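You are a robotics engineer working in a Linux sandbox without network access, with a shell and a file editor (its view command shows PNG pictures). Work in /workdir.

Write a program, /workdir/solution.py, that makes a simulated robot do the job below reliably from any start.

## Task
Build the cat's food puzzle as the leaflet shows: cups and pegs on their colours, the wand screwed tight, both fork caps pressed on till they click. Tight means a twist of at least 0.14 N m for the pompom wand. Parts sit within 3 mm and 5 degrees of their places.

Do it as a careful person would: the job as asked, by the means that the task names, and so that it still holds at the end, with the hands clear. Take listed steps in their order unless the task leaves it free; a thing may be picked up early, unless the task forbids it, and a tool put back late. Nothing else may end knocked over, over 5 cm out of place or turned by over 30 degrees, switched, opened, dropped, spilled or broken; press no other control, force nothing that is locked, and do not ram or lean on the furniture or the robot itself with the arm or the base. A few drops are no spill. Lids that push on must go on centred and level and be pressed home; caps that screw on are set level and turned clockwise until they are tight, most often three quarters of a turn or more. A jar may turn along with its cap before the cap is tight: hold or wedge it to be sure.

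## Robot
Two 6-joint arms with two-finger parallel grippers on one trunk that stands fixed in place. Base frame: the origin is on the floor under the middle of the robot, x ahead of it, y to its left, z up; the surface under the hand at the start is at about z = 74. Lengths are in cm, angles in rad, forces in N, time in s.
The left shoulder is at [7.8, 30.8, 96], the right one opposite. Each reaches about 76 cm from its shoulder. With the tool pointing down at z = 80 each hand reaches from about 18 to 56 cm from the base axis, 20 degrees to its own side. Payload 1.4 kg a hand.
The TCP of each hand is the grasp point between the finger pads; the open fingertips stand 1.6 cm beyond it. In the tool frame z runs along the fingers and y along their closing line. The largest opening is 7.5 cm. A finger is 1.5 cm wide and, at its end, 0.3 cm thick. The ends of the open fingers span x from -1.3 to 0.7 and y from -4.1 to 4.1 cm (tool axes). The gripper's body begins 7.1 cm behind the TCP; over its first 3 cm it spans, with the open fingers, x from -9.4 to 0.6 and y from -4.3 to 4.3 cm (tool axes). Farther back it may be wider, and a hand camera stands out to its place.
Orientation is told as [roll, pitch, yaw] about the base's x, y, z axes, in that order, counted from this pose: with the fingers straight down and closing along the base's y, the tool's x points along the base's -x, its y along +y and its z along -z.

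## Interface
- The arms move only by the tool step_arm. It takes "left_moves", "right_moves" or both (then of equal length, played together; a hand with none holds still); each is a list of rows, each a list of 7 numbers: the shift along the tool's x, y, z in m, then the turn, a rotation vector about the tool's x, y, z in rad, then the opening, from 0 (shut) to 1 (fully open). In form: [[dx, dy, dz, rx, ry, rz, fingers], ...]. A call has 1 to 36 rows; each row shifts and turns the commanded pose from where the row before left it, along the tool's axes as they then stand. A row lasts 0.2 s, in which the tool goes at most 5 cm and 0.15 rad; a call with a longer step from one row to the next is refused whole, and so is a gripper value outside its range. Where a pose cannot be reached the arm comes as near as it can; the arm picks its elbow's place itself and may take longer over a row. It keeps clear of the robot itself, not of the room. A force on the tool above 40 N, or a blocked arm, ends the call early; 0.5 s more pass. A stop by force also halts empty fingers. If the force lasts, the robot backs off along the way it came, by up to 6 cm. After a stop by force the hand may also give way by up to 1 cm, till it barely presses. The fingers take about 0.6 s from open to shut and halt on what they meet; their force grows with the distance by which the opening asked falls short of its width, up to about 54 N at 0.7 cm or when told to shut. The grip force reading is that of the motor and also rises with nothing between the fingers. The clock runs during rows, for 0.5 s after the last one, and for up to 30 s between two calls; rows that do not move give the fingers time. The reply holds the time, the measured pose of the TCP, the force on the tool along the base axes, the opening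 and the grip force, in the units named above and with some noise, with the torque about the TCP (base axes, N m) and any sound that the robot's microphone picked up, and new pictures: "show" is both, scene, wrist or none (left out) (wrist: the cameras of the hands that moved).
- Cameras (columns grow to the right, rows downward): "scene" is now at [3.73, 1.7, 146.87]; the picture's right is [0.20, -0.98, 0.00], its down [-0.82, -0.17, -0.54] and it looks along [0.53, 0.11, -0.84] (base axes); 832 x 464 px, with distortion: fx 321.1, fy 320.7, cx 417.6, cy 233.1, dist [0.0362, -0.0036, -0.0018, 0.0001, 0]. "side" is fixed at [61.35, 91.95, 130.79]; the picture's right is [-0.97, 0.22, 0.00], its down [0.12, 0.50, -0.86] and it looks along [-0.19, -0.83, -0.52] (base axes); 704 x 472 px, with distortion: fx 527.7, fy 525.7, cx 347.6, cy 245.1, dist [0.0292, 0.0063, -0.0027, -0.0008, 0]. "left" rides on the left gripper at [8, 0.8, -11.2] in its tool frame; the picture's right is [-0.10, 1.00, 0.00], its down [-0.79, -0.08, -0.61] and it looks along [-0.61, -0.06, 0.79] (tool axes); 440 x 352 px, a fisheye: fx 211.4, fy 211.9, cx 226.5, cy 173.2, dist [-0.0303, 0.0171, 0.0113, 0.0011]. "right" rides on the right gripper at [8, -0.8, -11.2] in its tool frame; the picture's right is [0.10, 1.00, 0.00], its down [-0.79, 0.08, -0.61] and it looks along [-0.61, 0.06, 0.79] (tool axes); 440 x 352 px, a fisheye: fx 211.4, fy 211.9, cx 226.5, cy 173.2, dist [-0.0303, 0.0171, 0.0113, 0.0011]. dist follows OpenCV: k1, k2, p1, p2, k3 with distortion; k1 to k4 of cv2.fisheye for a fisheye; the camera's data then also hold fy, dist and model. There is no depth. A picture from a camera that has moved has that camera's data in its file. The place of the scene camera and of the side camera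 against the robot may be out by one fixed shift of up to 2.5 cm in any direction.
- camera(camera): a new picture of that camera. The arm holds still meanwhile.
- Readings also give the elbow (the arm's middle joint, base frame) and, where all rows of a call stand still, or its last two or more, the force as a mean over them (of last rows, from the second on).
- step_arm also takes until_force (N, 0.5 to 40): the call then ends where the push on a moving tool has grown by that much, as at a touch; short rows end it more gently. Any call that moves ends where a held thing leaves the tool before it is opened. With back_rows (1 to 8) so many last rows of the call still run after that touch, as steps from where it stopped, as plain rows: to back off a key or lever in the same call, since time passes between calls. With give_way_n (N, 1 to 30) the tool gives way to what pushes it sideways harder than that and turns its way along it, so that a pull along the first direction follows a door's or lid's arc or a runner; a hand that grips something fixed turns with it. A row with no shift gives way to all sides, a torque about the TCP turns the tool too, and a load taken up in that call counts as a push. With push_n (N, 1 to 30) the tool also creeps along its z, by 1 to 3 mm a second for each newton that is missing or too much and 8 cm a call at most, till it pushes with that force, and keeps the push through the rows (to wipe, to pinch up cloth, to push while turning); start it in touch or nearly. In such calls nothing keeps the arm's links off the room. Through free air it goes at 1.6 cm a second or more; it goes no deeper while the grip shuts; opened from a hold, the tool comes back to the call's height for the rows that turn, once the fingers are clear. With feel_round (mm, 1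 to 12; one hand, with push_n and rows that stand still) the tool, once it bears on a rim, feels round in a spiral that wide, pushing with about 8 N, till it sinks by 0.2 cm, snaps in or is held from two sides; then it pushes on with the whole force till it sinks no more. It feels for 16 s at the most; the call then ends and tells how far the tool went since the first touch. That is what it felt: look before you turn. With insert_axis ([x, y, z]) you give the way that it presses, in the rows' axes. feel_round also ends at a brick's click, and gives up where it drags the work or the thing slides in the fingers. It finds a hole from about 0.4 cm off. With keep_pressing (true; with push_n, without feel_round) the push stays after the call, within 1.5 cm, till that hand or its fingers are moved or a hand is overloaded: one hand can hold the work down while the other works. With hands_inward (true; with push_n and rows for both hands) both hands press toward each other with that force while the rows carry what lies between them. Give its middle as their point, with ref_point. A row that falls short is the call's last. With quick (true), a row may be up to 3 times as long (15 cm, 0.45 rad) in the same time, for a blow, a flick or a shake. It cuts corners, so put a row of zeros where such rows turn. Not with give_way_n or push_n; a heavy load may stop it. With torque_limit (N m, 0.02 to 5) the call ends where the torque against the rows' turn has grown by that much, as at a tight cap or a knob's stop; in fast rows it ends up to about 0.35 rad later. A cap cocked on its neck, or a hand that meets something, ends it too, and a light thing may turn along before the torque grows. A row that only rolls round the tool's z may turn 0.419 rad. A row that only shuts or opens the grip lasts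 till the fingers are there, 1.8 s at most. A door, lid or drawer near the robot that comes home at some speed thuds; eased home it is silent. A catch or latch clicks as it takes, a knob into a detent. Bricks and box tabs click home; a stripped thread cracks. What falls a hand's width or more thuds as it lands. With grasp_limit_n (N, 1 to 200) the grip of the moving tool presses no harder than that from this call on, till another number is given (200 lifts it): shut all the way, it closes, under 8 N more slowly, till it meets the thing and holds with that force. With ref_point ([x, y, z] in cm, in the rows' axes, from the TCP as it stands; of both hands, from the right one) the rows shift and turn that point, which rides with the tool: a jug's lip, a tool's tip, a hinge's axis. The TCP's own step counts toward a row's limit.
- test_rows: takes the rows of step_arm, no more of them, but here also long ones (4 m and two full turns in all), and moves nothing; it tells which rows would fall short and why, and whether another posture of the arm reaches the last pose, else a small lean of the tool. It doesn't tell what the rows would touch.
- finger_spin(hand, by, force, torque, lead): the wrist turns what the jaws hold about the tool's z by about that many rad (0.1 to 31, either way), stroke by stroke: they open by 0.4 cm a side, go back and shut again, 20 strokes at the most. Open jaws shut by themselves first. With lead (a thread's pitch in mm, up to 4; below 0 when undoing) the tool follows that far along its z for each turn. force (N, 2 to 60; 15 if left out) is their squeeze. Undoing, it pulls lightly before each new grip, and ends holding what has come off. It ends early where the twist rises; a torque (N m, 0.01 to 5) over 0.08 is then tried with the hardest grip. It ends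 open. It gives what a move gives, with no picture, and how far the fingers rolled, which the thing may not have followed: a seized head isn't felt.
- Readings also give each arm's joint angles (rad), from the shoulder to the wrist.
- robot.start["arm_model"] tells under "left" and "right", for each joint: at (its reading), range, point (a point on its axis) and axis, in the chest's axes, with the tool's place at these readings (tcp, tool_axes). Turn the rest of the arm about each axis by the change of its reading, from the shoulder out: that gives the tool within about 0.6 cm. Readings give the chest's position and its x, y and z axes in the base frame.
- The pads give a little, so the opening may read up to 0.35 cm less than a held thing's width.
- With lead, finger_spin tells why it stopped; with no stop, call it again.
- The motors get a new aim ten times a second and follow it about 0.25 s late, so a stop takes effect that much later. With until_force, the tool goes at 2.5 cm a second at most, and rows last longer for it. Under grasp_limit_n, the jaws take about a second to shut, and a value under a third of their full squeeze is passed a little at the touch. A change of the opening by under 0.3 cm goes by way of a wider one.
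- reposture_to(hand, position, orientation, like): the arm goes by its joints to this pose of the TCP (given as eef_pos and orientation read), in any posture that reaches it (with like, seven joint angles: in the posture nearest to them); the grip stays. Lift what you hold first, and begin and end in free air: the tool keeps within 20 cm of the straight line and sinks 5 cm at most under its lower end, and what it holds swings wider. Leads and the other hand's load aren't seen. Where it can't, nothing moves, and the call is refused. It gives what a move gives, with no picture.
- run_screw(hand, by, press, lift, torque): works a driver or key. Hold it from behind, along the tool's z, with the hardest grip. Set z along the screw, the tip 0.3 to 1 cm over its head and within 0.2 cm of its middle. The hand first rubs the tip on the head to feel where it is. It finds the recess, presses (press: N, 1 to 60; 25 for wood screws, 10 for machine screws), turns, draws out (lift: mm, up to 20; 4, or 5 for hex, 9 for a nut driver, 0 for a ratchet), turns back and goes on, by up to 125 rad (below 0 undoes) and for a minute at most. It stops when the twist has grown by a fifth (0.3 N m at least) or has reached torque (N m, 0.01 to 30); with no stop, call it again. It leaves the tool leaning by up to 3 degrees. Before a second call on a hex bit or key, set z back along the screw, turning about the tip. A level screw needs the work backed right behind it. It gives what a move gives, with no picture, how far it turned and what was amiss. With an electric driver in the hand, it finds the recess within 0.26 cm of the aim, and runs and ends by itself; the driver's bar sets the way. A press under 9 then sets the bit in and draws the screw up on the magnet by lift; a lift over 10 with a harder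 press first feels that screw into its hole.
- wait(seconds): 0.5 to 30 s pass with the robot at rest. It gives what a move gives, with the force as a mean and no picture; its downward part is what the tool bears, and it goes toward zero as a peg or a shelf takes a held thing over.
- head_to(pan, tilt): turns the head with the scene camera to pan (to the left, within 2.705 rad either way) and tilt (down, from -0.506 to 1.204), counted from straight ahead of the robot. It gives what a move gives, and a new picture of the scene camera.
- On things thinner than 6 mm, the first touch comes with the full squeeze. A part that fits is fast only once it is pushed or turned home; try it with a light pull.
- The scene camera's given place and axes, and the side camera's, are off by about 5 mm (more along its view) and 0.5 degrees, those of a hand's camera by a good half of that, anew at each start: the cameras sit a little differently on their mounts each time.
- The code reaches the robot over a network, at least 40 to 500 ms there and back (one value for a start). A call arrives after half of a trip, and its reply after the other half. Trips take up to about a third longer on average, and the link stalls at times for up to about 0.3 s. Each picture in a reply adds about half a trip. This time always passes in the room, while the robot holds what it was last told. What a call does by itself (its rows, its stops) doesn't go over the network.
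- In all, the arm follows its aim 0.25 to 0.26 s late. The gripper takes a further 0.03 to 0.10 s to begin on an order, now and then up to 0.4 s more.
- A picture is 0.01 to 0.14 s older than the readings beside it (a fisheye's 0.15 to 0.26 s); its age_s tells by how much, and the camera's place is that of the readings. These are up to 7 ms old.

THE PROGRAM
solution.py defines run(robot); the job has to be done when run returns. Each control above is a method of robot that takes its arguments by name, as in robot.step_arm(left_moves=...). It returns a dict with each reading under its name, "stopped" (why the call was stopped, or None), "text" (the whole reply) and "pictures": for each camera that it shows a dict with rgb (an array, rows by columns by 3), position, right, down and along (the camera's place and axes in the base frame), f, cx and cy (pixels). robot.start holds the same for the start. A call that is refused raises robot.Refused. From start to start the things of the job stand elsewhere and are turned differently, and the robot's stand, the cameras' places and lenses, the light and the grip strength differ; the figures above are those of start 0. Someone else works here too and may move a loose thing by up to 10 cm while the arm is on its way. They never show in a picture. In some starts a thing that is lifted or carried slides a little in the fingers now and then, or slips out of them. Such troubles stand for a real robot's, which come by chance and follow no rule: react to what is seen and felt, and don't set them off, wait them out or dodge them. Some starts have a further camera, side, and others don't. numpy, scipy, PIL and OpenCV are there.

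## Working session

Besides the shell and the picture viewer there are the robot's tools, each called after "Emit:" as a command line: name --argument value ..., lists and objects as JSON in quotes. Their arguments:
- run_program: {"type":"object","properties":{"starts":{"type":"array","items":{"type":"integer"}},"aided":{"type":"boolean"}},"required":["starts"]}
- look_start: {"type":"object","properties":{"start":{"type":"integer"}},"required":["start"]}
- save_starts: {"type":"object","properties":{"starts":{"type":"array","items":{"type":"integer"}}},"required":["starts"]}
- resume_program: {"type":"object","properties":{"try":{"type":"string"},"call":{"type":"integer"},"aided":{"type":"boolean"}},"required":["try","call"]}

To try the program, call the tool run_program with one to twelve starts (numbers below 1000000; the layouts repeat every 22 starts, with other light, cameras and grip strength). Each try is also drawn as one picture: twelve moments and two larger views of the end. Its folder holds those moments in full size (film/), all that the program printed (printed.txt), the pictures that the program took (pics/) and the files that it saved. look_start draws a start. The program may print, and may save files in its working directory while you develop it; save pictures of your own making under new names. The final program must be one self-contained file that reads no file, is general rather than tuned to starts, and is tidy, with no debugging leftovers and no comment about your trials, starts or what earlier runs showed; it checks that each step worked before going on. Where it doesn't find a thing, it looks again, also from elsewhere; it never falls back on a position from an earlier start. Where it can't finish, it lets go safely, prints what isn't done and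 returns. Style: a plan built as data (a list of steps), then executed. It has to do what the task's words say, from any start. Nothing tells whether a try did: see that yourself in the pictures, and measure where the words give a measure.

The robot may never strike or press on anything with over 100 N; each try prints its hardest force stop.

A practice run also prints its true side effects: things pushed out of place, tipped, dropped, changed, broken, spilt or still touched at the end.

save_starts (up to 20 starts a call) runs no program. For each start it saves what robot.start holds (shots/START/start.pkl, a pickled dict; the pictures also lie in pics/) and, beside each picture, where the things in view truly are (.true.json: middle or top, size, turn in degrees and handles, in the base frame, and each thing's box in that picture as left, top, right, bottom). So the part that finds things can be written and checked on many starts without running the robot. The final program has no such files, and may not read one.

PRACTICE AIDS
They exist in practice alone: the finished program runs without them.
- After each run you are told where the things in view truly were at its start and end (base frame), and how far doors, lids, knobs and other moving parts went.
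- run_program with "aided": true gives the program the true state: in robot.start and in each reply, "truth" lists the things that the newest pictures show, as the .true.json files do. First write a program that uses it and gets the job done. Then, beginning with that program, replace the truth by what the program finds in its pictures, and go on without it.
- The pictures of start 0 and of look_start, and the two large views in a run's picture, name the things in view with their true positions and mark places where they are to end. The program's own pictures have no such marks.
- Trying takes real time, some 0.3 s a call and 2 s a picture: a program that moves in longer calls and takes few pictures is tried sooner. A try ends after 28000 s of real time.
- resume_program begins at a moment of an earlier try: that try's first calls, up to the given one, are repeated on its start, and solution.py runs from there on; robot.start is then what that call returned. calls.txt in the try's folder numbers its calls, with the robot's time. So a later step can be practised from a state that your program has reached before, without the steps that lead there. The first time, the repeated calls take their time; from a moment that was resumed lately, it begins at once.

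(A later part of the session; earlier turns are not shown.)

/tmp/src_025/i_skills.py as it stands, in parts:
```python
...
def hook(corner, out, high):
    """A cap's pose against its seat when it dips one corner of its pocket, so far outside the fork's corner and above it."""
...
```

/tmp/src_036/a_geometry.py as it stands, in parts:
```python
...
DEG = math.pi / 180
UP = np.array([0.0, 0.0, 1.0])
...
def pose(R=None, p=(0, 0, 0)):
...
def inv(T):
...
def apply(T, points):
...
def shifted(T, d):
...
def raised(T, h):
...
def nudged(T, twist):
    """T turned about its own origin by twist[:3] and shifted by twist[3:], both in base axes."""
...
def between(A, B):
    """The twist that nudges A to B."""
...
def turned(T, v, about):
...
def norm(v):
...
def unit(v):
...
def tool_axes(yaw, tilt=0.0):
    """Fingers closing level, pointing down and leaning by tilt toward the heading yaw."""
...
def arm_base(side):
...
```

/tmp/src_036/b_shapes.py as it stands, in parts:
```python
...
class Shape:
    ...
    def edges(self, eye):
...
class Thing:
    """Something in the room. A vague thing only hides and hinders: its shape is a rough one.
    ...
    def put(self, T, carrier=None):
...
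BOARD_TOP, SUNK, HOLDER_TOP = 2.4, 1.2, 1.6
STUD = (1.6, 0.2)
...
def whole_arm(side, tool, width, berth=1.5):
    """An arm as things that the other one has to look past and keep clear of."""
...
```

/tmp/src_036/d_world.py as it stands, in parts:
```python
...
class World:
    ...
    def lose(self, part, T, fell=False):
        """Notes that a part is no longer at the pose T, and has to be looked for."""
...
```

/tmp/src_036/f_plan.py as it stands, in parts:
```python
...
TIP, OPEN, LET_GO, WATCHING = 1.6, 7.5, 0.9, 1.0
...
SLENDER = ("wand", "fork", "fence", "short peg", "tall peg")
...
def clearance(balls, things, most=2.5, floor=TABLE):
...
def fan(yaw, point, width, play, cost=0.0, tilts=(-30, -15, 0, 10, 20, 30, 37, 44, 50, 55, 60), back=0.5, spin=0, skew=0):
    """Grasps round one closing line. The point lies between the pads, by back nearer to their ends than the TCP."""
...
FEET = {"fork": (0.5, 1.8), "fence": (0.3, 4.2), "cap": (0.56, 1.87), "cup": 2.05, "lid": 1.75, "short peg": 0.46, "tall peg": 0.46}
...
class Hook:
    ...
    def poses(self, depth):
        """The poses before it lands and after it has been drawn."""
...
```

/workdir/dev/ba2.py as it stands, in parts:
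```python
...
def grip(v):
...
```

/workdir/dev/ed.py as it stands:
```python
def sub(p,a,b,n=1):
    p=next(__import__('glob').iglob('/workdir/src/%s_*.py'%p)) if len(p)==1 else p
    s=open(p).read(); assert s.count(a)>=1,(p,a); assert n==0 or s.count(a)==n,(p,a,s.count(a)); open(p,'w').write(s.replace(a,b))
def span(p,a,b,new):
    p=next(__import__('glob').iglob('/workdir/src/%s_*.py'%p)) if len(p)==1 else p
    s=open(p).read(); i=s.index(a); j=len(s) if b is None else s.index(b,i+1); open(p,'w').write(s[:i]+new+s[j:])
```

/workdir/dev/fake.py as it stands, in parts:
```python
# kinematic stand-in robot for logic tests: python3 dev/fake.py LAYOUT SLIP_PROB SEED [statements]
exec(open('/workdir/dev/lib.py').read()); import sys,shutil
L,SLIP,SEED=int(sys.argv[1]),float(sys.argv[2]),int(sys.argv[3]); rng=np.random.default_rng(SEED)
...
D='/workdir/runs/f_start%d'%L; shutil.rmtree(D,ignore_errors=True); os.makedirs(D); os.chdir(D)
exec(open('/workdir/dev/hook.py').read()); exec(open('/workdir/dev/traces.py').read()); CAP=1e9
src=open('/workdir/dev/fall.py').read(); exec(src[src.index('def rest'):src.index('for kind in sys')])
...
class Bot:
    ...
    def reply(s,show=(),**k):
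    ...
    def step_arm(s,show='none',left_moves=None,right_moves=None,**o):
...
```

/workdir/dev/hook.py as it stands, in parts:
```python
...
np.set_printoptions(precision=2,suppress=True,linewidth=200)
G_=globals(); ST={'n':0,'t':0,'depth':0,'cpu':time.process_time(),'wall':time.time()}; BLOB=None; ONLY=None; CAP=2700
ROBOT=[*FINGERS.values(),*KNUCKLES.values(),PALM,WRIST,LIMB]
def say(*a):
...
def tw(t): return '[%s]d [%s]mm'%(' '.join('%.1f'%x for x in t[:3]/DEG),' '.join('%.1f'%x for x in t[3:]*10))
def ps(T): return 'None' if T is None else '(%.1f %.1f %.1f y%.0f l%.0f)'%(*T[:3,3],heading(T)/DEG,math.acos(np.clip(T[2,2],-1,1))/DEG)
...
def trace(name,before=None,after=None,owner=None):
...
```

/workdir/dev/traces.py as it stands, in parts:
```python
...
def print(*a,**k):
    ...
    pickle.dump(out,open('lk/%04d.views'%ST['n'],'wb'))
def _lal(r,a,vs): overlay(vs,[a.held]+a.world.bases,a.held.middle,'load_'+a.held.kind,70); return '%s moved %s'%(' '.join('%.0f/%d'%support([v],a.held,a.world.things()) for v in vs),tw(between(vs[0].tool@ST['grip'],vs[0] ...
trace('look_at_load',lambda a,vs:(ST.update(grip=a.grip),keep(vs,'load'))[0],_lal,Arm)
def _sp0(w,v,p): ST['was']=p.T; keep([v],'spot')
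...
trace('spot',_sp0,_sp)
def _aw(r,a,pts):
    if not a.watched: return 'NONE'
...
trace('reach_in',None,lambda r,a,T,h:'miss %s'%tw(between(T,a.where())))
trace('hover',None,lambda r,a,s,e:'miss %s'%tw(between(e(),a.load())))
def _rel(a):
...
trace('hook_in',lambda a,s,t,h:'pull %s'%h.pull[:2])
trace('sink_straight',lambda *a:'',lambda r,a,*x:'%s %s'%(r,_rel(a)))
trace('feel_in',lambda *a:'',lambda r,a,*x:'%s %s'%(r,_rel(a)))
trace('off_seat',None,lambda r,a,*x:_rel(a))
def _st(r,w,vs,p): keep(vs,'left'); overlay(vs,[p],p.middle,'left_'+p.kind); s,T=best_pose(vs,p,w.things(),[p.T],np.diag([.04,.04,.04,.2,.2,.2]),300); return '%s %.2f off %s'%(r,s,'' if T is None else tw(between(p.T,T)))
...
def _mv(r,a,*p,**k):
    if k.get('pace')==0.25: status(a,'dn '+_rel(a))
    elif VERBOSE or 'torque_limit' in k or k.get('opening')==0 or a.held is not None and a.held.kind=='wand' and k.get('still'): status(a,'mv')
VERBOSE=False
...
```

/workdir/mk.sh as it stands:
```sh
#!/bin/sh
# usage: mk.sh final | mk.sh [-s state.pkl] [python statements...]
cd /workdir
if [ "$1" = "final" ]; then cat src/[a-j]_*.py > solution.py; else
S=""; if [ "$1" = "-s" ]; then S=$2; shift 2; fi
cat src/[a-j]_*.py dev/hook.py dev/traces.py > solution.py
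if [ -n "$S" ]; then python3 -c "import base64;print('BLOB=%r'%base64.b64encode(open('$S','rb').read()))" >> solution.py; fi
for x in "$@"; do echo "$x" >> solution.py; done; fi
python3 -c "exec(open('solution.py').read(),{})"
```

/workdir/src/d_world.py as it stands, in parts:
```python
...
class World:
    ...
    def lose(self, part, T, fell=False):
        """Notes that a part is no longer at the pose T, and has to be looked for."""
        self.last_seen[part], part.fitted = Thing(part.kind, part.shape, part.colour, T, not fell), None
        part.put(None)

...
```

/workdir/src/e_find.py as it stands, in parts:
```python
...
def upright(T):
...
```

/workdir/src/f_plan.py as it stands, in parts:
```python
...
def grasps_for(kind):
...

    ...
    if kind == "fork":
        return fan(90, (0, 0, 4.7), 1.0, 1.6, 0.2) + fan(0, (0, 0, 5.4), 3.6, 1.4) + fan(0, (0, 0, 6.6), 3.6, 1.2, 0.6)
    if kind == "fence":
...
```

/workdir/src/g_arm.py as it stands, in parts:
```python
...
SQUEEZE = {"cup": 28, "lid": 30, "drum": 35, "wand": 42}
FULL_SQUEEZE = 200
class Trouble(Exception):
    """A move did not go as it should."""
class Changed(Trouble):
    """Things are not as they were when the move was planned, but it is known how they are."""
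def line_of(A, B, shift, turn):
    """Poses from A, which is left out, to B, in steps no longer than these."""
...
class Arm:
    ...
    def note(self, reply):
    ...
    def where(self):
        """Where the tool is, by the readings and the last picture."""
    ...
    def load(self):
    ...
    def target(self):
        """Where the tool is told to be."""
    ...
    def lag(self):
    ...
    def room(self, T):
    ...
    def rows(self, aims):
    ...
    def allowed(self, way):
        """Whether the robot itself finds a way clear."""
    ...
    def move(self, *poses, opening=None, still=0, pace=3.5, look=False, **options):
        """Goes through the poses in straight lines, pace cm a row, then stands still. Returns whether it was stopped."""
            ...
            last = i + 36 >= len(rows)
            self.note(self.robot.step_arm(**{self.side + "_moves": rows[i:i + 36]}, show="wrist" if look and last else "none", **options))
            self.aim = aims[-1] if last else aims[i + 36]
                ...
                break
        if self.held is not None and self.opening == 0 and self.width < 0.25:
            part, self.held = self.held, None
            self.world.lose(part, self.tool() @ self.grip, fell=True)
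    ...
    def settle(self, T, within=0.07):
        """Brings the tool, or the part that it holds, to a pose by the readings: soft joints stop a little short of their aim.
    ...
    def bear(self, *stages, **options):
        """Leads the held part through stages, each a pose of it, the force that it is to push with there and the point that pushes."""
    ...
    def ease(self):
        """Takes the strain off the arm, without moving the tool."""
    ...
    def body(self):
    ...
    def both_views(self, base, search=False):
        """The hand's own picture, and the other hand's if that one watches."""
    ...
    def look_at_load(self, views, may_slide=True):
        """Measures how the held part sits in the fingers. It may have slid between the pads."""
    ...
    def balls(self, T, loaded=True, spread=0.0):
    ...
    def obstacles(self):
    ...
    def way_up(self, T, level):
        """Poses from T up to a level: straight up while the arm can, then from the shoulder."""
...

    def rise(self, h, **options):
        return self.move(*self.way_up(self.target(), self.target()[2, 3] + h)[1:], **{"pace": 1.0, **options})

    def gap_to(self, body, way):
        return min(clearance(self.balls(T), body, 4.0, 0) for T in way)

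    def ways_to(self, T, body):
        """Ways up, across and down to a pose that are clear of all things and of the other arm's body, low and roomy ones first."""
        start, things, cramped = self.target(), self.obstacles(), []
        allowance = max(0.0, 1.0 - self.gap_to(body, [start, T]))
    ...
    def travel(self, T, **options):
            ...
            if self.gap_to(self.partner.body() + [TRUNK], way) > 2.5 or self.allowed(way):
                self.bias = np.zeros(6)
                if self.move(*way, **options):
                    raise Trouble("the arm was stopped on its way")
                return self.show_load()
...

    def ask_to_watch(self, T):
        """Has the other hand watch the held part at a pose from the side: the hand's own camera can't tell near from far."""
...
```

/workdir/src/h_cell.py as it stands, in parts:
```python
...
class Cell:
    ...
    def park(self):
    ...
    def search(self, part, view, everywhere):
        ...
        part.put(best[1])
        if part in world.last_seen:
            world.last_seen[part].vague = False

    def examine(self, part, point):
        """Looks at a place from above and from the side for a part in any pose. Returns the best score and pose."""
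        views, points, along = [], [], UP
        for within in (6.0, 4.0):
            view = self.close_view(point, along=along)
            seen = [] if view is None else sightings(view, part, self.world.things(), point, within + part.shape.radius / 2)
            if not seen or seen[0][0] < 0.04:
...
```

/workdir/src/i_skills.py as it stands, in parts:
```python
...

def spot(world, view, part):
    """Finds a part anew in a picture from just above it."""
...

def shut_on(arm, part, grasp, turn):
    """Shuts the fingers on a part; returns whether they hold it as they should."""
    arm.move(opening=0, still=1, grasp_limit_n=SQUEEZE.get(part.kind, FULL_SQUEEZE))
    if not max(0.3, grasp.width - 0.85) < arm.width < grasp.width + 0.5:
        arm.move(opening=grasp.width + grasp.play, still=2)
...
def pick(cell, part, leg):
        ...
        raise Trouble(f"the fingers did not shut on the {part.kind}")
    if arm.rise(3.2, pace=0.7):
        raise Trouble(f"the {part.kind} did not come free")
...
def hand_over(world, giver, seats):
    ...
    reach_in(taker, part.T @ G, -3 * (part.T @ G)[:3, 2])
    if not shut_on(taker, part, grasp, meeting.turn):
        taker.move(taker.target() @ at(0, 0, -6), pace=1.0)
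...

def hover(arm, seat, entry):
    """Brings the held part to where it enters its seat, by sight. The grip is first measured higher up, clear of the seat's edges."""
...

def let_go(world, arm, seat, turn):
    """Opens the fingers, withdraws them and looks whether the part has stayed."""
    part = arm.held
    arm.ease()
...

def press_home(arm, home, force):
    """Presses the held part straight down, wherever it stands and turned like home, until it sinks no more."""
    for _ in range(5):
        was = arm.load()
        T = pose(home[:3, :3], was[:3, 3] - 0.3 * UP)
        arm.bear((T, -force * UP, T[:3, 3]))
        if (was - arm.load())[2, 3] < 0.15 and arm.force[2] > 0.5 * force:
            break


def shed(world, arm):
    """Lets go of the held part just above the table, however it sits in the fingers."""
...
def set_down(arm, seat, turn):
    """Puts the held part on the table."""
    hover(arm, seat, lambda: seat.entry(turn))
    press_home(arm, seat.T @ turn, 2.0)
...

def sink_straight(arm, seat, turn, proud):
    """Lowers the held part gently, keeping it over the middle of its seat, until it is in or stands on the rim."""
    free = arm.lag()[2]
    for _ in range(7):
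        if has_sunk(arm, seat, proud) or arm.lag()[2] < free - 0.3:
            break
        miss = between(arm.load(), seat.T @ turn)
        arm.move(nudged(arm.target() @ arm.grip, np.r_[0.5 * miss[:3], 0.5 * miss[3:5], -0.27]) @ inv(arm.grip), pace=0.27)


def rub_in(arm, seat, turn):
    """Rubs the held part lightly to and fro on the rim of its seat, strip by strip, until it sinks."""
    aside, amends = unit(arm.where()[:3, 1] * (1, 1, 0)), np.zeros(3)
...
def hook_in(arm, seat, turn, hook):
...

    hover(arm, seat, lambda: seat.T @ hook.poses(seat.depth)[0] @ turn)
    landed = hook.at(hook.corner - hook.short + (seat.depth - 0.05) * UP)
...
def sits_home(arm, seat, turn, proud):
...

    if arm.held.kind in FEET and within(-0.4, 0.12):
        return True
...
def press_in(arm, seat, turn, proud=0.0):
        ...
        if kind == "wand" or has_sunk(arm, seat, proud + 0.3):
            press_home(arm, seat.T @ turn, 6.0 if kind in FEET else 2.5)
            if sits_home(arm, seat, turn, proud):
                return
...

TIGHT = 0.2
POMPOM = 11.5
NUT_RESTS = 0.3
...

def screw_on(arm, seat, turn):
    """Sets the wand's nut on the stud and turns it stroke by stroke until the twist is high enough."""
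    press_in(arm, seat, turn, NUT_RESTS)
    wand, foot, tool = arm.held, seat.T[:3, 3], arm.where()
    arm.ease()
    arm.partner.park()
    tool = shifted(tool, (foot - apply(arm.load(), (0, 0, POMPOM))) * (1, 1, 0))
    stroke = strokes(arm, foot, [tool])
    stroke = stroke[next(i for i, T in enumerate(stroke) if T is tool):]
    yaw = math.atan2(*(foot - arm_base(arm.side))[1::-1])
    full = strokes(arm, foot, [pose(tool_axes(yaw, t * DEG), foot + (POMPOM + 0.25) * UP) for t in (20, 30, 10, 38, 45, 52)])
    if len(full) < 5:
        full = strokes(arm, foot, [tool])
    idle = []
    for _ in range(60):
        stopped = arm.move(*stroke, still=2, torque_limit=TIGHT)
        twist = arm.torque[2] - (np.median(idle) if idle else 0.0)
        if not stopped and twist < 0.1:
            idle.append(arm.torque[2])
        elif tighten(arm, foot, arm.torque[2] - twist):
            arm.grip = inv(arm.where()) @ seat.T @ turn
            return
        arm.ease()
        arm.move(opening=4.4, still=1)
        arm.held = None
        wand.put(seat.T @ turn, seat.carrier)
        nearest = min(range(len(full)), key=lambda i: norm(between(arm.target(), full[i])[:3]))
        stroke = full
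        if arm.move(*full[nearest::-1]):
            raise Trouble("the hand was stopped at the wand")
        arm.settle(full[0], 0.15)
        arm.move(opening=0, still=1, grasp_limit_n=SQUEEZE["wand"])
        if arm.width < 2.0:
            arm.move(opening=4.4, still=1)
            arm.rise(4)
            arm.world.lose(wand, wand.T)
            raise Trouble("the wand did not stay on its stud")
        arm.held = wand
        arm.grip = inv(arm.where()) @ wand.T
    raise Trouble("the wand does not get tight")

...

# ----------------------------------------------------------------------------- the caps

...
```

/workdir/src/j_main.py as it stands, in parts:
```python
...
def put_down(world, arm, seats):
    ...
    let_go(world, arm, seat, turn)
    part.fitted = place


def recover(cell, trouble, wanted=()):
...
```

View /workdir/v/a.png

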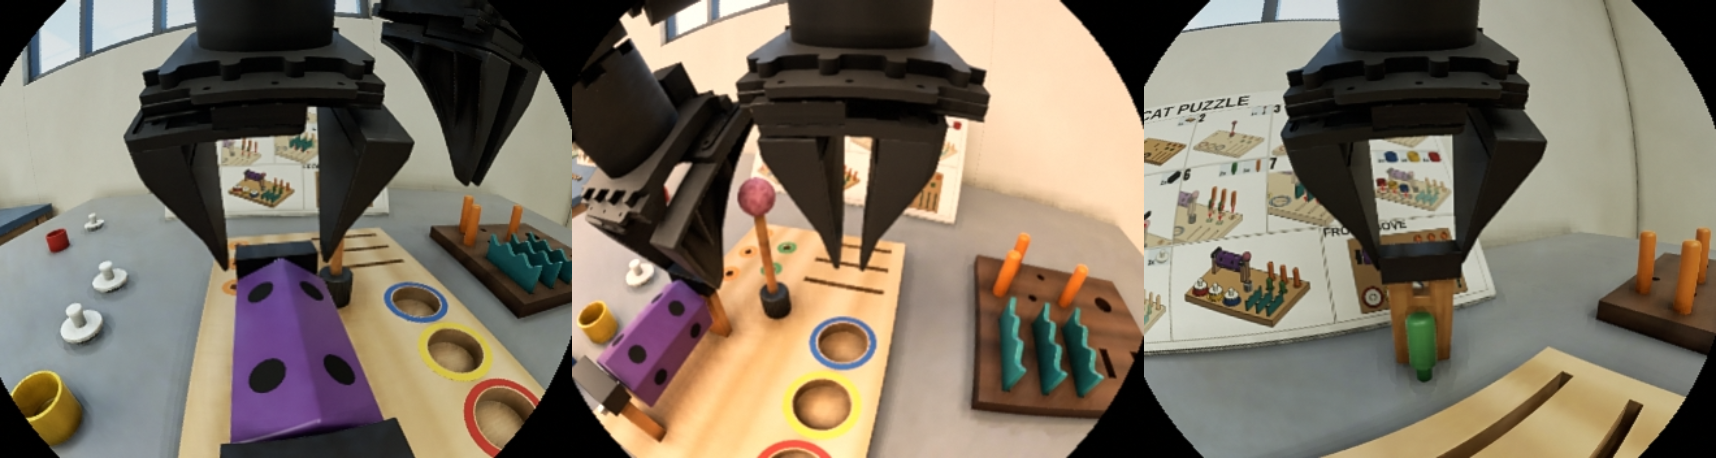

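```bash
cd /workdir && cat > /tmp/e4.py <<'EOF'
import sys; sys.path.insert(0,'/workdir/dev')
from ed import *
sub('g','''    def rise(self, h, **options):
        return self.move(*self.way_up(self.target(), self.target()[2, 3] + h)[1:], **{"pace": 1.0, **options})
''','''    def rise(self, h, **options):
        """Goes up by h; the other arm makes room if it is in the way. Returns whether it was stopped."""
        level, options = self.target()[2, 3] + h, {"pace": 1.0, **options}
        stopped = self.move(*self.way_up(self.target(), level)[1:], **options)
        if stopped and "other arm" in self.reply["text"]:
            self.partner.park()
            stopped = self.move(*self.way_up(self.target(), level)[1:], **options)
        return stopped
''')
sub('g','''                self.bias = np.zeros(6)
                if self.move(*way, **options):
''','''                self.bias, things = np.zeros(6), self.obstacles()
                near = list(itertools.takewhile(lambda P: clearance(self.balls(P, False), things) < 0.8, [self.target()] + way[:-1]))
                if near and self.move(*way[:len(near)], pace=1.5) or self.move(*way[len(near):], **options):
''')
span('g','    def ask_to_watch(self, T):',None,'''    def ask_to_watch(self, *poses):
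        """Has the other hand watch the held part at some poses from the side: the hand's own camera can't tell near from far."""
        witness, corners = self.partner, self.held.shape.corners
        points = apply(poses[0], corners[np.random.default_rng(0).permutation(len(corners))[:10]])
        tools = [raised(T @ inv(self.grip), lift) for T in poses for lift in (-1, 5)]
        body, self.watched = [t for T in tools for t in whole_arm(self.side, T, self.width + LET_GO)], False
        for _, place in itertools.islice(witness.viewpoints(points, unit(tools[0][:3, 1] * (1, 1, 0)), body), 3):
            with contextlib.suppress(Trouble):
                if norm(between(witness.target(), place)) > 0.01:
                    witness.travel(place, opening=WATCHING, look=True)
                self.watched = self.gap_to(witness.body(), tools) > 2 or self.allowed([P for T in tools for P in line_of(self.target(), T, 4, 0.12)[-1:]])
                if self.watched:
                    return
        witness.park()


''')
span('i','def hover(','def let_go','''def hover(arm, seat, turn, lead=None):
    """Brings the held part to where it enters its seat, by sight: straight above it, or at the pose lead in the seat's frame.

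    The grip is first measured higher up, clear of the seat's edges."""
    def entry():
        return seat.entry(turn) if lead is None else seat.T @ lead @ turn

    planned = arm.grip
    arm.travel(raised(entry(), 2.5) @ inv(planned))
    if seat.depth or arm.held.kind in SLENDER:
        arm.ask_to_watch(*[entry()] + [seat.T @ turn] * (lead is not None))
    for first, within in ((True, 0.2), (False, 0.07))[:2 if seat.depth else 1]:
        arm.look_at_load(arm.both_views(seat.carrier, search=first), may_slide=first)
        slide = between(planned, arm.grip)
        if norm(slide[3:]) > 0.7 or norm(slide[:3]) > 6 * DEG:
            raise Changed(f"the {arm.held.kind} slid in the fingers")
        if arm.settle(entry(), within) > 0.55:
            raise Trouble(f"the {arm.held.kind} can't be brought over its place")


''')
sub('i','hover(arm, seat, lambda: seat.entry(turn))','hover(arm, seat, turn)',2)
sub('i','hover(arm, seat, lambda: seat.T @ hook.poses(seat.depth)[0] @ turn)','hover(arm, seat, turn, hook.poses(seat.depth)[0])')
span('i','def sink_straight','def rub_in','''def sink_straight(arm, seat, turn, proud):
    """Lowers the held part gently, keeping it over the middle of its seat, until it is down or something bears it."""
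    free = arm.lag()[2]
    for _ in range(9):
        miss = between(arm.load(), seat.T @ turn)
        if -miss[5] < proud + (0.0 if arm.held.kind == "drum" else 0.3) or arm.lag()[2] < free - 0.3:
            break
        step = 0.5 if has_sunk(arm, seat, proud) else 0.27
        arm.move(nudged(arm.target() @ arm.grip, np.r_[0.5 * miss[:5], -step]) @ inv(arm.grip), pace=step)


''')
span('i','def press_home','def shed','''def press_home(arm, home, force):
    """Presses the held part straight down, wherever it stands and turned like home, until it sinks no more."""
    for _ in range(5):
        was = arm.load()
        T = pose(home[:3, :3], was[:3, 3] - 0.3 * UP)
        arm.bear((T, -force * UP, T[:3, 3]))
        if arm.force[2] > 0.7 * force and ((was - arm.load())[2, 3] < 0.15 or (arm.load() - home)[2, 3] < -0.1):
            break


''')
sub('i','within(-0.4, 0.12)','within(-0.5, 0.1)')
sub('i','''            press_home(arm, seat.T @ turn, 6.0 if kind in FEET else 2.5)
''','''            if kind != "drum" or (arm.load() - seat.T)[2, 3] > 0.1:
                press_home(arm, seat.T @ turn, 6.0 if kind in FEET else 2.5)
''')
sub('i','''def shut_on(arm, part, grasp, turn):
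    """Shuts the fingers on a part; returns whether they hold it as they should."""''','''def shut_on(arm, part, grasp, turn, askew=0.13):
    """Shuts the fingers on a part; returns whether they hold it as they should. They may stay wider than the part by askew."""''')
sub('i','grasp.width + 0.5:','grasp.width + askew:')
sub('i','shut_on(taker, part, grasp, meeting.turn)','shut_on(taker, part, grasp, meeting.turn, 0.5)')
EOF
python3 /tmp/e4.py; cat > dev/wand.py <<'EOF'
import sys,re
# wand.py DIR : compact screw log
L=open(f'/workdir/runs/{sys.argv[1]}/say.txt').read().split('\n'); on=False; out=[]
for l in L:
    if 'screw_on' in l: on=True; out.append('\n[%s]'%l[:4].strip())
    if not on: continue
    m=re.search(r'mv lag.*F \[(.*?)\] Tq \[.*, (\S+)\] w (\S+) (\S+) ?(STOP)?',l)
    if m and float(m.group(3))<4: out.append(m.group(2).replace('0.','.')+('!' if m.group(5) else '')+('' if abs(float(m.group(1).split(',')[2]))<4 else '(F%s)'%m.group(1).split(',')[2].strip()))
    elif '= tighten' in l: out.append('}'+l.split()[-1][0])
    elif 'tighten' in l: out.append('{')
    elif 'let_go' in l or 'recover' in l: on=False; out.append('[%s] %s'%(l[:4].strip(),l[11:70].strip()))
    elif '~ step_arm' in l and 'torque' not in l: out.append('<'+l.split('step_arm')[1][:90]+'>')
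print(sys.argv[1],' '.join(out))
EOF
for s in 45 46 47 48 49 50; do python3 dev/wand.py 031_start$s | cut -c1-1500; done
```

```text
031_start45 
[90] .02 -.03 .02 .01 .05 .01 .02 .01 .04 -.05 .05 -.01 .0 .04 .03 -.03 .0! { .03 .02 .04 .06 .11 .14 .07 .07 .08 }F -.05 -.21! { .09 .16(F4.1) .14(F4.0) .2 .23 .38 }T [180] let_go
031_start46 
[46] .03 .03 .06 .02 .01 .02 -.06! { .01 .04 .04 .02 .04 .01 }F .05 -.08! { .02 .02 .09 .03 .05 .06 }F .03 -.02! { .07 .03 .01 .02 .06 .03 }F .04 .01 -.04 -.04! { .04 .02 .0 .07 .04 .01 }F .03 .04 -.02 .03(F-4.8) .04 .06 -.02 .04 -.01 .05 .05 .0 -.04 -.01(F-4.6) -.01(F4.0) .03 .02 .0 .02 -.03! { .02 .0 .03 .05 .0 .06 }F .03 .05 .0 -.01 .01 .0! { .07 .03 .03 .09 .03 .02 }F -.02 .08(F-4.5) .06 .04 .0 .03 .02 .0 -.02 .02(F-5.1) .02 .09(F-5.3) .03 .33 { .44 .42 }T [295] let_go
031_start47 
[77] .05 .0 .08 .05 .04 .01 .04 -.01 .02 -.01 .05 -.02 .05 .02 .02 -.01 .34 { }F -.02 .34 { }F .0 .27 { }F -.12 .13 -.05 < stopped in row 14 (right hand): the held thing left the tool; the commanded pose is now t> [179] recover !!!! Trouble: the wand slipped out of the fingers 
[194] 
[197] < stopped in row 4 (left hand): the force on the tool passed its limit at 40 N (the reading> [205] recover !!!! Trouble: the arm was stopped on its way
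031_start48 
[54] -.01 .04 .01 -.05 .0 .01 -.01! { -.04 -.04 .03 .02 .0 .01 }F -.03 -.07! { .05 .03 -.04 .06 .03 .02 }F -.05 -.05! { .02 .01 .05 .01 .03 .02 }F -.06 -.03! { .06 .02 .05 .02 .07 .07 .0 .01 .01 }F .03 .05 -.03 .01 .05 -.07! { .3 .42 }T [174] let_go
031_start49 
[89] .0 -.03 -.04! { .06 .06 .01 .02 .06 .05 }F .0 .04 -.01 .03 -.01 -.01 .0 .0 -.01 .07 -.04 .04 .02 -.06! { -.02 .01 .02 -.02 .04 .01 }F .04 .03 -.03 -.14! { .06 .16 .17 .2 .14 .26 .46 }T [186] let_go
031_start50 
[24] .01 .0 .03 .03 .02 -.01 .03 .06 .02 -.04 .04 -.03 .02 -.02 .03 .04 -.03! { .07 .05 .01 .05 .06 .01 }F -.02 .0(F-4.9) .03 .07(F-4.4) .0 .05 -.02 .0 .02 .03 .0 -.05 .02 .07 .04 .57 { .45 .41 }T [165] let_go
```

```bash
cd /workdir && cat > /tmp/e5.py <<'EOF'
import sys; sys.path.insert(0,'/workdir/dev')
from ed import *
span('i','def screw_on','# ----------------------------------------------------------------------------- the caps','''def screw_on(arm, seat, turn):
    """Sets the wand's nut on the stud and turns it stroke by stroke until the twist is high enough."""
    if not on_stud(arm.world, arm.held.kind, arm.load()):
        press_in(arm, seat, turn, NUT_RESTS)
    wand, foot, tool = arm.held, seat.T[:3, 3], arm.where()
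    arm.ease()
    arm.partner.park()
    tool = shifted(tool, (foot - apply(arm.load(), (0, 0, POMPOM))) * (1, 1, 0))
    stroke = strokes(arm, foot, [tool])
    stroke = stroke[next(i for i, T in enumerate(stroke) if T is tool):]
    yaw = math.atan2(*(foot - arm_base(arm.side))[1::-1])
    full = strokes(arm, foot, [pose(tool_axes(yaw, t * DEG), foot + (POMPOM + 0.25) * UP) for t in (20, 30, 10, 38, 45, 52)])
    if len(full) < 5:
        full = strokes(arm, foot, [tool])
    arm.held, idle = None, []
    wand.put(seat.T @ turn, seat.carrier)
    for _ in range(70):
        stopped = arm.move(*stroke, still=2, torque_limit=1.3 * TIGHT)
        usual = np.median(idle) if idle else 0.0
        if not stopped and arm.torque[2] - usual < 0.12:
            idle.append(arm.torque[2])
        elif tighten(arm, foot, usual):
            arm.held, arm.grip = wand, inv(arm.where()) @ seat.T @ turn
            return
        if stopped or norm(arm.lag()) > 0.4:
            arm.ease()
        arm.move(opening=4.4, still=1)
        nearest = min(range(len(full)), key=lambda i: norm(between(arm.target(), full[i])[:3]))
        stroke = full
        if arm.move(*full[nearest::-1]):
            raise Trouble("the hand was stopped at the wand")
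        arm.settle(full[0], 0.15)
        arm.move(opening=0, still=1, grasp_limit_n=SQUEEZE["wand"])
        if arm.width < 2.0:
            arm.move(opening=4.4, still=1)
            arm.rise(4)
            arm.world.lose(wand, wand.T)
            raise Trouble("the wand did not stay on its stud")
    arm.move(opening=4.4, still=1)
    raise Trouble("the wand does not get tight")


def tighten(arm, foot, idle):
    """Turns on by small steps while there is room, at last with the hardest grip. Returns whether the twist stayed high."""
    twists, things = [], [t for t in arm.obstacles() if t.kind != "wand"]
    for k in range(16):
        onward = turned(arm.target(), -2 * DEG * UP, foot)
        roomy = arm.room(onward) > 0.3 and clearance(arm.balls(onward), things) > 0.4
        arm.move(*[onward] * roomy, still=3, grasp_limit_n=SQUEEZE["wand"] if k < 8 else FULL_SQUEEZE)
        twists.append(arm.torque[2] - idle)
        if k >= 1 and arm.width > 2.0 and (min(twists[-2:]) > TIGHT or twists[-1] > 1.5 * TIGHT):
            return True
        if k >= 4 and max(twists[-3:]) < 0.08 or k >= 2 and not roomy:
            break
    return False


''')
sub('i','TIGHT = 0.2\n','TIGHT = 0.24\n')
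sub('i','''def spot(world, view, part):''','''def on_stud(world, kind, T):
    """Whether this is the wand, standing on its stud. It may then be fast, and must not be lifted."""
    return kind == "wand" and upright(T) and norm(T[:3, 3] - apply(world.board.T, (*STUD, BOARD_TOP))) < 0.8


def spot(world, view, part):''')
sub('i','    if arm.rise(3.2, pace=0.7):','    if not on_stud(world, part.kind, arm.load()) and arm.rise(3.2, pace=0.7):')
sub('g','''        if self.held is not None and self.opening == 0 and self.width < 0.25:
''','''        if self.held is not None and "left the tool" in self.reply["text"]:
            self.note(self.robot.step_arm(**{self.side + "_moves": self.rows([self.aim] * 6)}))
        if self.held is not None and self.opening == 0 and self.width < 0.25:
''')
sub('d','''Thing(part.kind, part.shape, part.colour, T, not fell), None''','''Thing(part.kind, part.shape, part.colour, T, not fell, fitted=part.fitted), None''')
sub('h','''        if part in world.last_seen:
            world.last_seen[part].vague = False
''','''        if part in world.last_seen:
            ghost = world.last_seen[part]
            ghost.vague = False
            if ghost.fitted and part.T is not None:
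                home = world.board.T @ ghost.fitted.local
                if norm(part.middle - apply(home, part.shape.middle)) < 0.4 and (part.kind == "drum" or upright(part.T)):
                    part.put(home, world.board)
                    part.fitted = ghost.fitted
''')
sub('j','''    let_go(world, arm, seat, turn)
    part.fitted = place
''','''    part.fitted = place
    let_go(world, arm, seat, turn)
''')
sub('f','fan(90, (0, 0, 4.7), 1.0, 1.6, 0.2)','fan(90, (0, 0, 4.7), 1.0, 1.6, 1.3)')
sub('/workdir/dev/traces.py',"trace('hover',None,lambda r,a,s,e:'miss %s'%tw(between(e(),a.load())))","trace('hover',None,lambda r,a,*x:_rel(a))")
sub('/workdir/dev/traces.py',"trace('sink_straight',lambda *a:'',lambda r,a,*x:'%s %s'%(r,_rel(a)))\ntrace('feel_in',lambda *a:'',lambda r,a,*x:'%s %s'%(r,_rel(a)))\ntrace('off_seat',None,lambda r,a,*x:_rel(a))",
 "for _n in('sink_straight','rub_in','feel_in'): trace(_n,None,lambda r,a,*x:'%s F%.0f'%(_rel(a),a.force[2]))\ntrace('sits_home',None,lambda r,a,*x:'%s %s'%(r,_rel(a)))\ntrace('find_mouth',None,lambda r,*a:ps(r))")
sub('/workdir/dev/traces.py',"def _lal(r,a,vs):","def _lal(r,a,vs,**k):")
sub('/workdir/dev/traces.py',"trace('look_at_load',lambda a,vs:","trace('look_at_load',lambda a,vs,**k:")
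sub('/workdir/dev/traces.py',"def _aw(r,a,pts):","def _aw(r,a,pts,*x):")
sub('/workdir/dev/traces.py',"k.get('pace')==0.25","k.get('pace') in(0.27,0.5)")
sub('/workdir/dev/traces.py',"or a.held is not None and a.held.kind=='wand' and k.get('still')","or k.get('still')==3 and 'grasp_limit_n' in k")
sub('/workdir/dev/hook.py',"CAP=2700","CAP=4800")
EOF
python3 /tmp/e5.py; grep -n "def pose_of\|def step_arm" -A3 dev/fake.py | head; ./mk.sh && (timeout 560 python3 dev/fake.py 8 0.0 1 > /tmp/f8.txt 2>&1 &  timeout 560 python3 dev/fake.py 13 0.15 2 > /tmp/f13.txt 2>&1; wait); tail -3 /tmp/f8.txt /tmp/f13.txt; ./sk f_start8 | cut -c1-2500;  ./sk f_start13 | cut -c1-2500
```

```text
44:    def step_arm(s,show='none',left_moves=None,right_moves=None,**o):
45-        h='left' if left_moves else 'right'; k={}; worst=(9,'')
46-        for r in left_moves or right_moves:
47-            assert norm(r[:3])<=.05 and norm(r[3:6])<=.15 and 0<=r[6]<=1
 0 = best_drag stay; 17 wand r g3 t30 w2.7>board 1.6 0.2 ; 48 END cpu 49 wall 54;
 0 = best_drag stay; 18 wand r g3 t30 w2.7>board 1.6 0.2 ; 24 ### FELL wand (65.0 -37.5 76.9 y151 l90); 25 Trouble: the wand slipped out of the fingers; 29 = examine 0.92 (65.0 -37.5 77.0 y-26 l90); 29 wand l90 r g21 t60 w0.8>board 1.6 0.2 ; 35 ### FELL wand (65.9 -43.3 76.9 y124 l90); 36 Trouble: the wand slipped out of the fingers; 40 = examine 0.94 (65.9 -43.3 77.0 y124 l90); 40 wand l90 r g16 t45 w0.8>holder 7.0 4.4 ; 59 ### HIT -0.53 wand right; 60 wand r g3 t30 w2.7>board 1.6 0.2 ; 66 ### FELL wand (50.9 -40.4 76.9 y83 l90); 67 Trouble: the wand slipped out of the fingers; 72 = examine 0.92 (50.9 -40.4 77.0 y81 l90); 72 = next_carry none; 72 Trouble: no way to get at a part for the wand; 74 = next_carry none; 74 Trouble: no way to get at a part for the wand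; 75 fork r g13 t0 w3.6>board -2.6 5.0 ; 81 ### FELL fork (43.9 -28.2 76.1 y118 l90); 82 Trouble: the fork slipped out of the fingers; 86 = examine 0.61 (44.5 -27.8 75.5 y-160 l80); 86 fork r g14 t10 w3.6>board -2.6 5.0 ; 92 ### FELL fork (46.9 -45.9 76.1 y-56 l90); 93 Trouble: the fork slipped out of the fingers; 97 = examine 0.96 (46.9 -45.9 76.1 y-81 l90); 97 fork l90 r g16 t45 w3.6>board -2.6 5.0 ; 103 ### FELL fork (52.8 -35.3 77.4 y-173 l90); 104 Trouble: the fork slipped out of the fingers; 109 = examine 0.94 (52.8 -35.3 77.4 y-173 l90); 109 fork l90 r g56 t90 w1.0 HANDED>board -2.6 5.0 ; 115 hand_over right; 116 ### FELL fork (51.4 -29.0 76.1 y58 l90); 117 Trouble: the fork slipped out of the fingers; 121 = examine 0.95 (51.4 -29.0 76.1 y-129 l90); 121 fork l90 r g11 t105 w3.6 HANDED>board -2.6 5.0 ; 127 hand_over right; 127 ### FELL fork (61.0 -10.7 74.5 y129 l90); 128 Trouble: the fork slipped out of the fingers; 133 = examine 0.95 (61.0 -10.7 74.5 y16 l90); 133 fork l90 r g16 t45 w3.6>board -2.6 5.0 ; 139 ### FELL fork (46.9 -10.1 76.9 y-87 l90); 140 Trouble: the fork slipped out of the fingers; 145 = examine 0.95 (46.9 -10.1 76.9 y-19 l90); 145 fork l90 l g19 t52 w3.6>board -2.6 5.0 ; 152 ### FELL fork (43.5 -12.1 76.9 y58 l90); 153 Trouble: the fork slipped out of the fingers; 158 = examine 0.96 (43.5 -12.1 76.9 y-84 l90); 158 fork l90 r g11 t105 w3.6 HANDED>board -2.6 5.0 ; 164 hand_over right; 164 ### FELL fork (41.6 -18.2 76.9 y167 l90); 165 Trouble: the fork slipped out of the fingers; 170 = examine 0.96 (41.6 -18.2 76.9 y-8 l90); 170 short peg r g2 t0 w1.6>board 7.0 3.6 ; 194 short peg r g5 t30 w1.6>board 11.4 3.6 ; 201 ### FELL short peg (55.0 -14.2 74.8 y-149 l90); 202 Trouble: tail: option used in invalid context -- 3
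```

```bash
cd /workdir; tail -30 /tmp/f8.txt; echo ----; tail -30 runs/f_start8/say.txt | cut -c1-200; wc -l src/*
```

```text
ring>", line 65, in g
  File "<string>", line 2344, in tighten
TypeError: can't multiply sequence by non-int of type 'numpy.bool'

8 truly off: [('fork', '(48.4 -39.4 74.4 y-88 l0)'), ('fork', '(48.6 -44.4 74.4 y-88 l0)'), ('fence', '(48.0 -26.4 74.4 y-88 l0)'), ('fence', '(48.1 -30.4 74.4 y-88 l0)'), ('fence', '(48.2 -34.4 74.4 y-88 l0)'), ('tall peg', '(56.5 -26.1 74.5 y-88 l0)'), ('tall peg', '(56.8 -35.3 74.5 y-88 l0)'), ('tall peg', '(61.1 -28.3 74.5 y-88 l0)'), ('drum', '(67.7 18.7 76.1 y83 l0)'), ('cup', '(59.5 30.1 74.0 y-2 l0)'), ('cup', '(39.3 14.3 74.0 y-4 l0)'), ('cup', '(31.6 12.1 74.0 y-0 l0)'), ('lid', '(28.2 24.8 74.0 y1 l0)'), ('lid', '(51.7 36.9 74.0 y-6 l0)'), ('lid', '(46.1 46.4 74.0 y-5 l0)'), ('cap', '(45.3 9.1 74.0 y176 l0)'), ('cap', '(58.5 8.1 74.0 y129 l0)'), ('short peg', '(37.2 -20.6 74.0 y-2 l0)'), ('short peg', '(66.9 -48.0 74.0 y-5 l0)')]
----
  File "<string>", line 65, in g
  File "<string>", line 2317, in screw_on
  File "<string>", line 65, in g
  File "<string>", line 2344, in tighten
TypeError: can't multiply sequence by non-int of type 'numpy.bool'

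  48  123s  END cpu 49 wall 54
      board wood (47.2 -6.3 74.0 y178 l0) 
      holder dark (53.3 -35.7 74.0 y-88 l0) 
      leaflet paper (70.9 -13.1 74.0 y-5 l0) 
      wand fork (45.6 -6.4 76.4 y-42 l0) board
      fork fork (48.4 -39.4 74.4 y-88 l0) holder
      fork fork (48.6 -44.4 74.4 y-88 l0) holder
      fence teal (48.0 -26.4 74.4 y-88 l0) holder
      fence teal (48.1 -30.4 74.4 y-88 l0) holder
      fence teal (48.3 -34.4 74.4 y-88 l0) holder
      tall peg orange (56.5 -26.1 74.4 y-88 l0) holder
      tall peg orange (56.8 -35.3 74.4 y-88 l0) holder
      tall peg orange (61.1 -28.3 74.4 y-88 l0) holder
      drum purple (67.6 18.7 76.1 y83 l0) 
      cup red (59.5 30.1 74.0 y2 l0) 
      cup yellow (39.3 14.3 74.0 y-2 l0) 
      cup blue (31.6 12.1 74.0 y-4 l0) 
      lid white (28.2 24.8 74.0 y3 l0) 
      lid white (46.1 46.4 74.0 y4 l0) 
      lid white (51.6 36.9 74.0 y1 l0) 
      cap black (45.3 9.0 74.0 y174 l0) 
      cap black (58.6 8.1 74.0 y129 l0) 
      short peg green (37.2 -20.6 74.0 y-3 l0) 
      short peg green (66.9 -48.0 74.0 y2 l0) 
   173 src/a_geometry.py
   223 src/b_shapes.py
   246 src/c_vision.py
   137 src/d_world.py
   190 src/e_find.py
   496 src/f_plan.py
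   348 src/g_arm.py
   181 src/h_cell.py
   424 src/i_skills.py
   205 src/j_main.py
  2623 total
```

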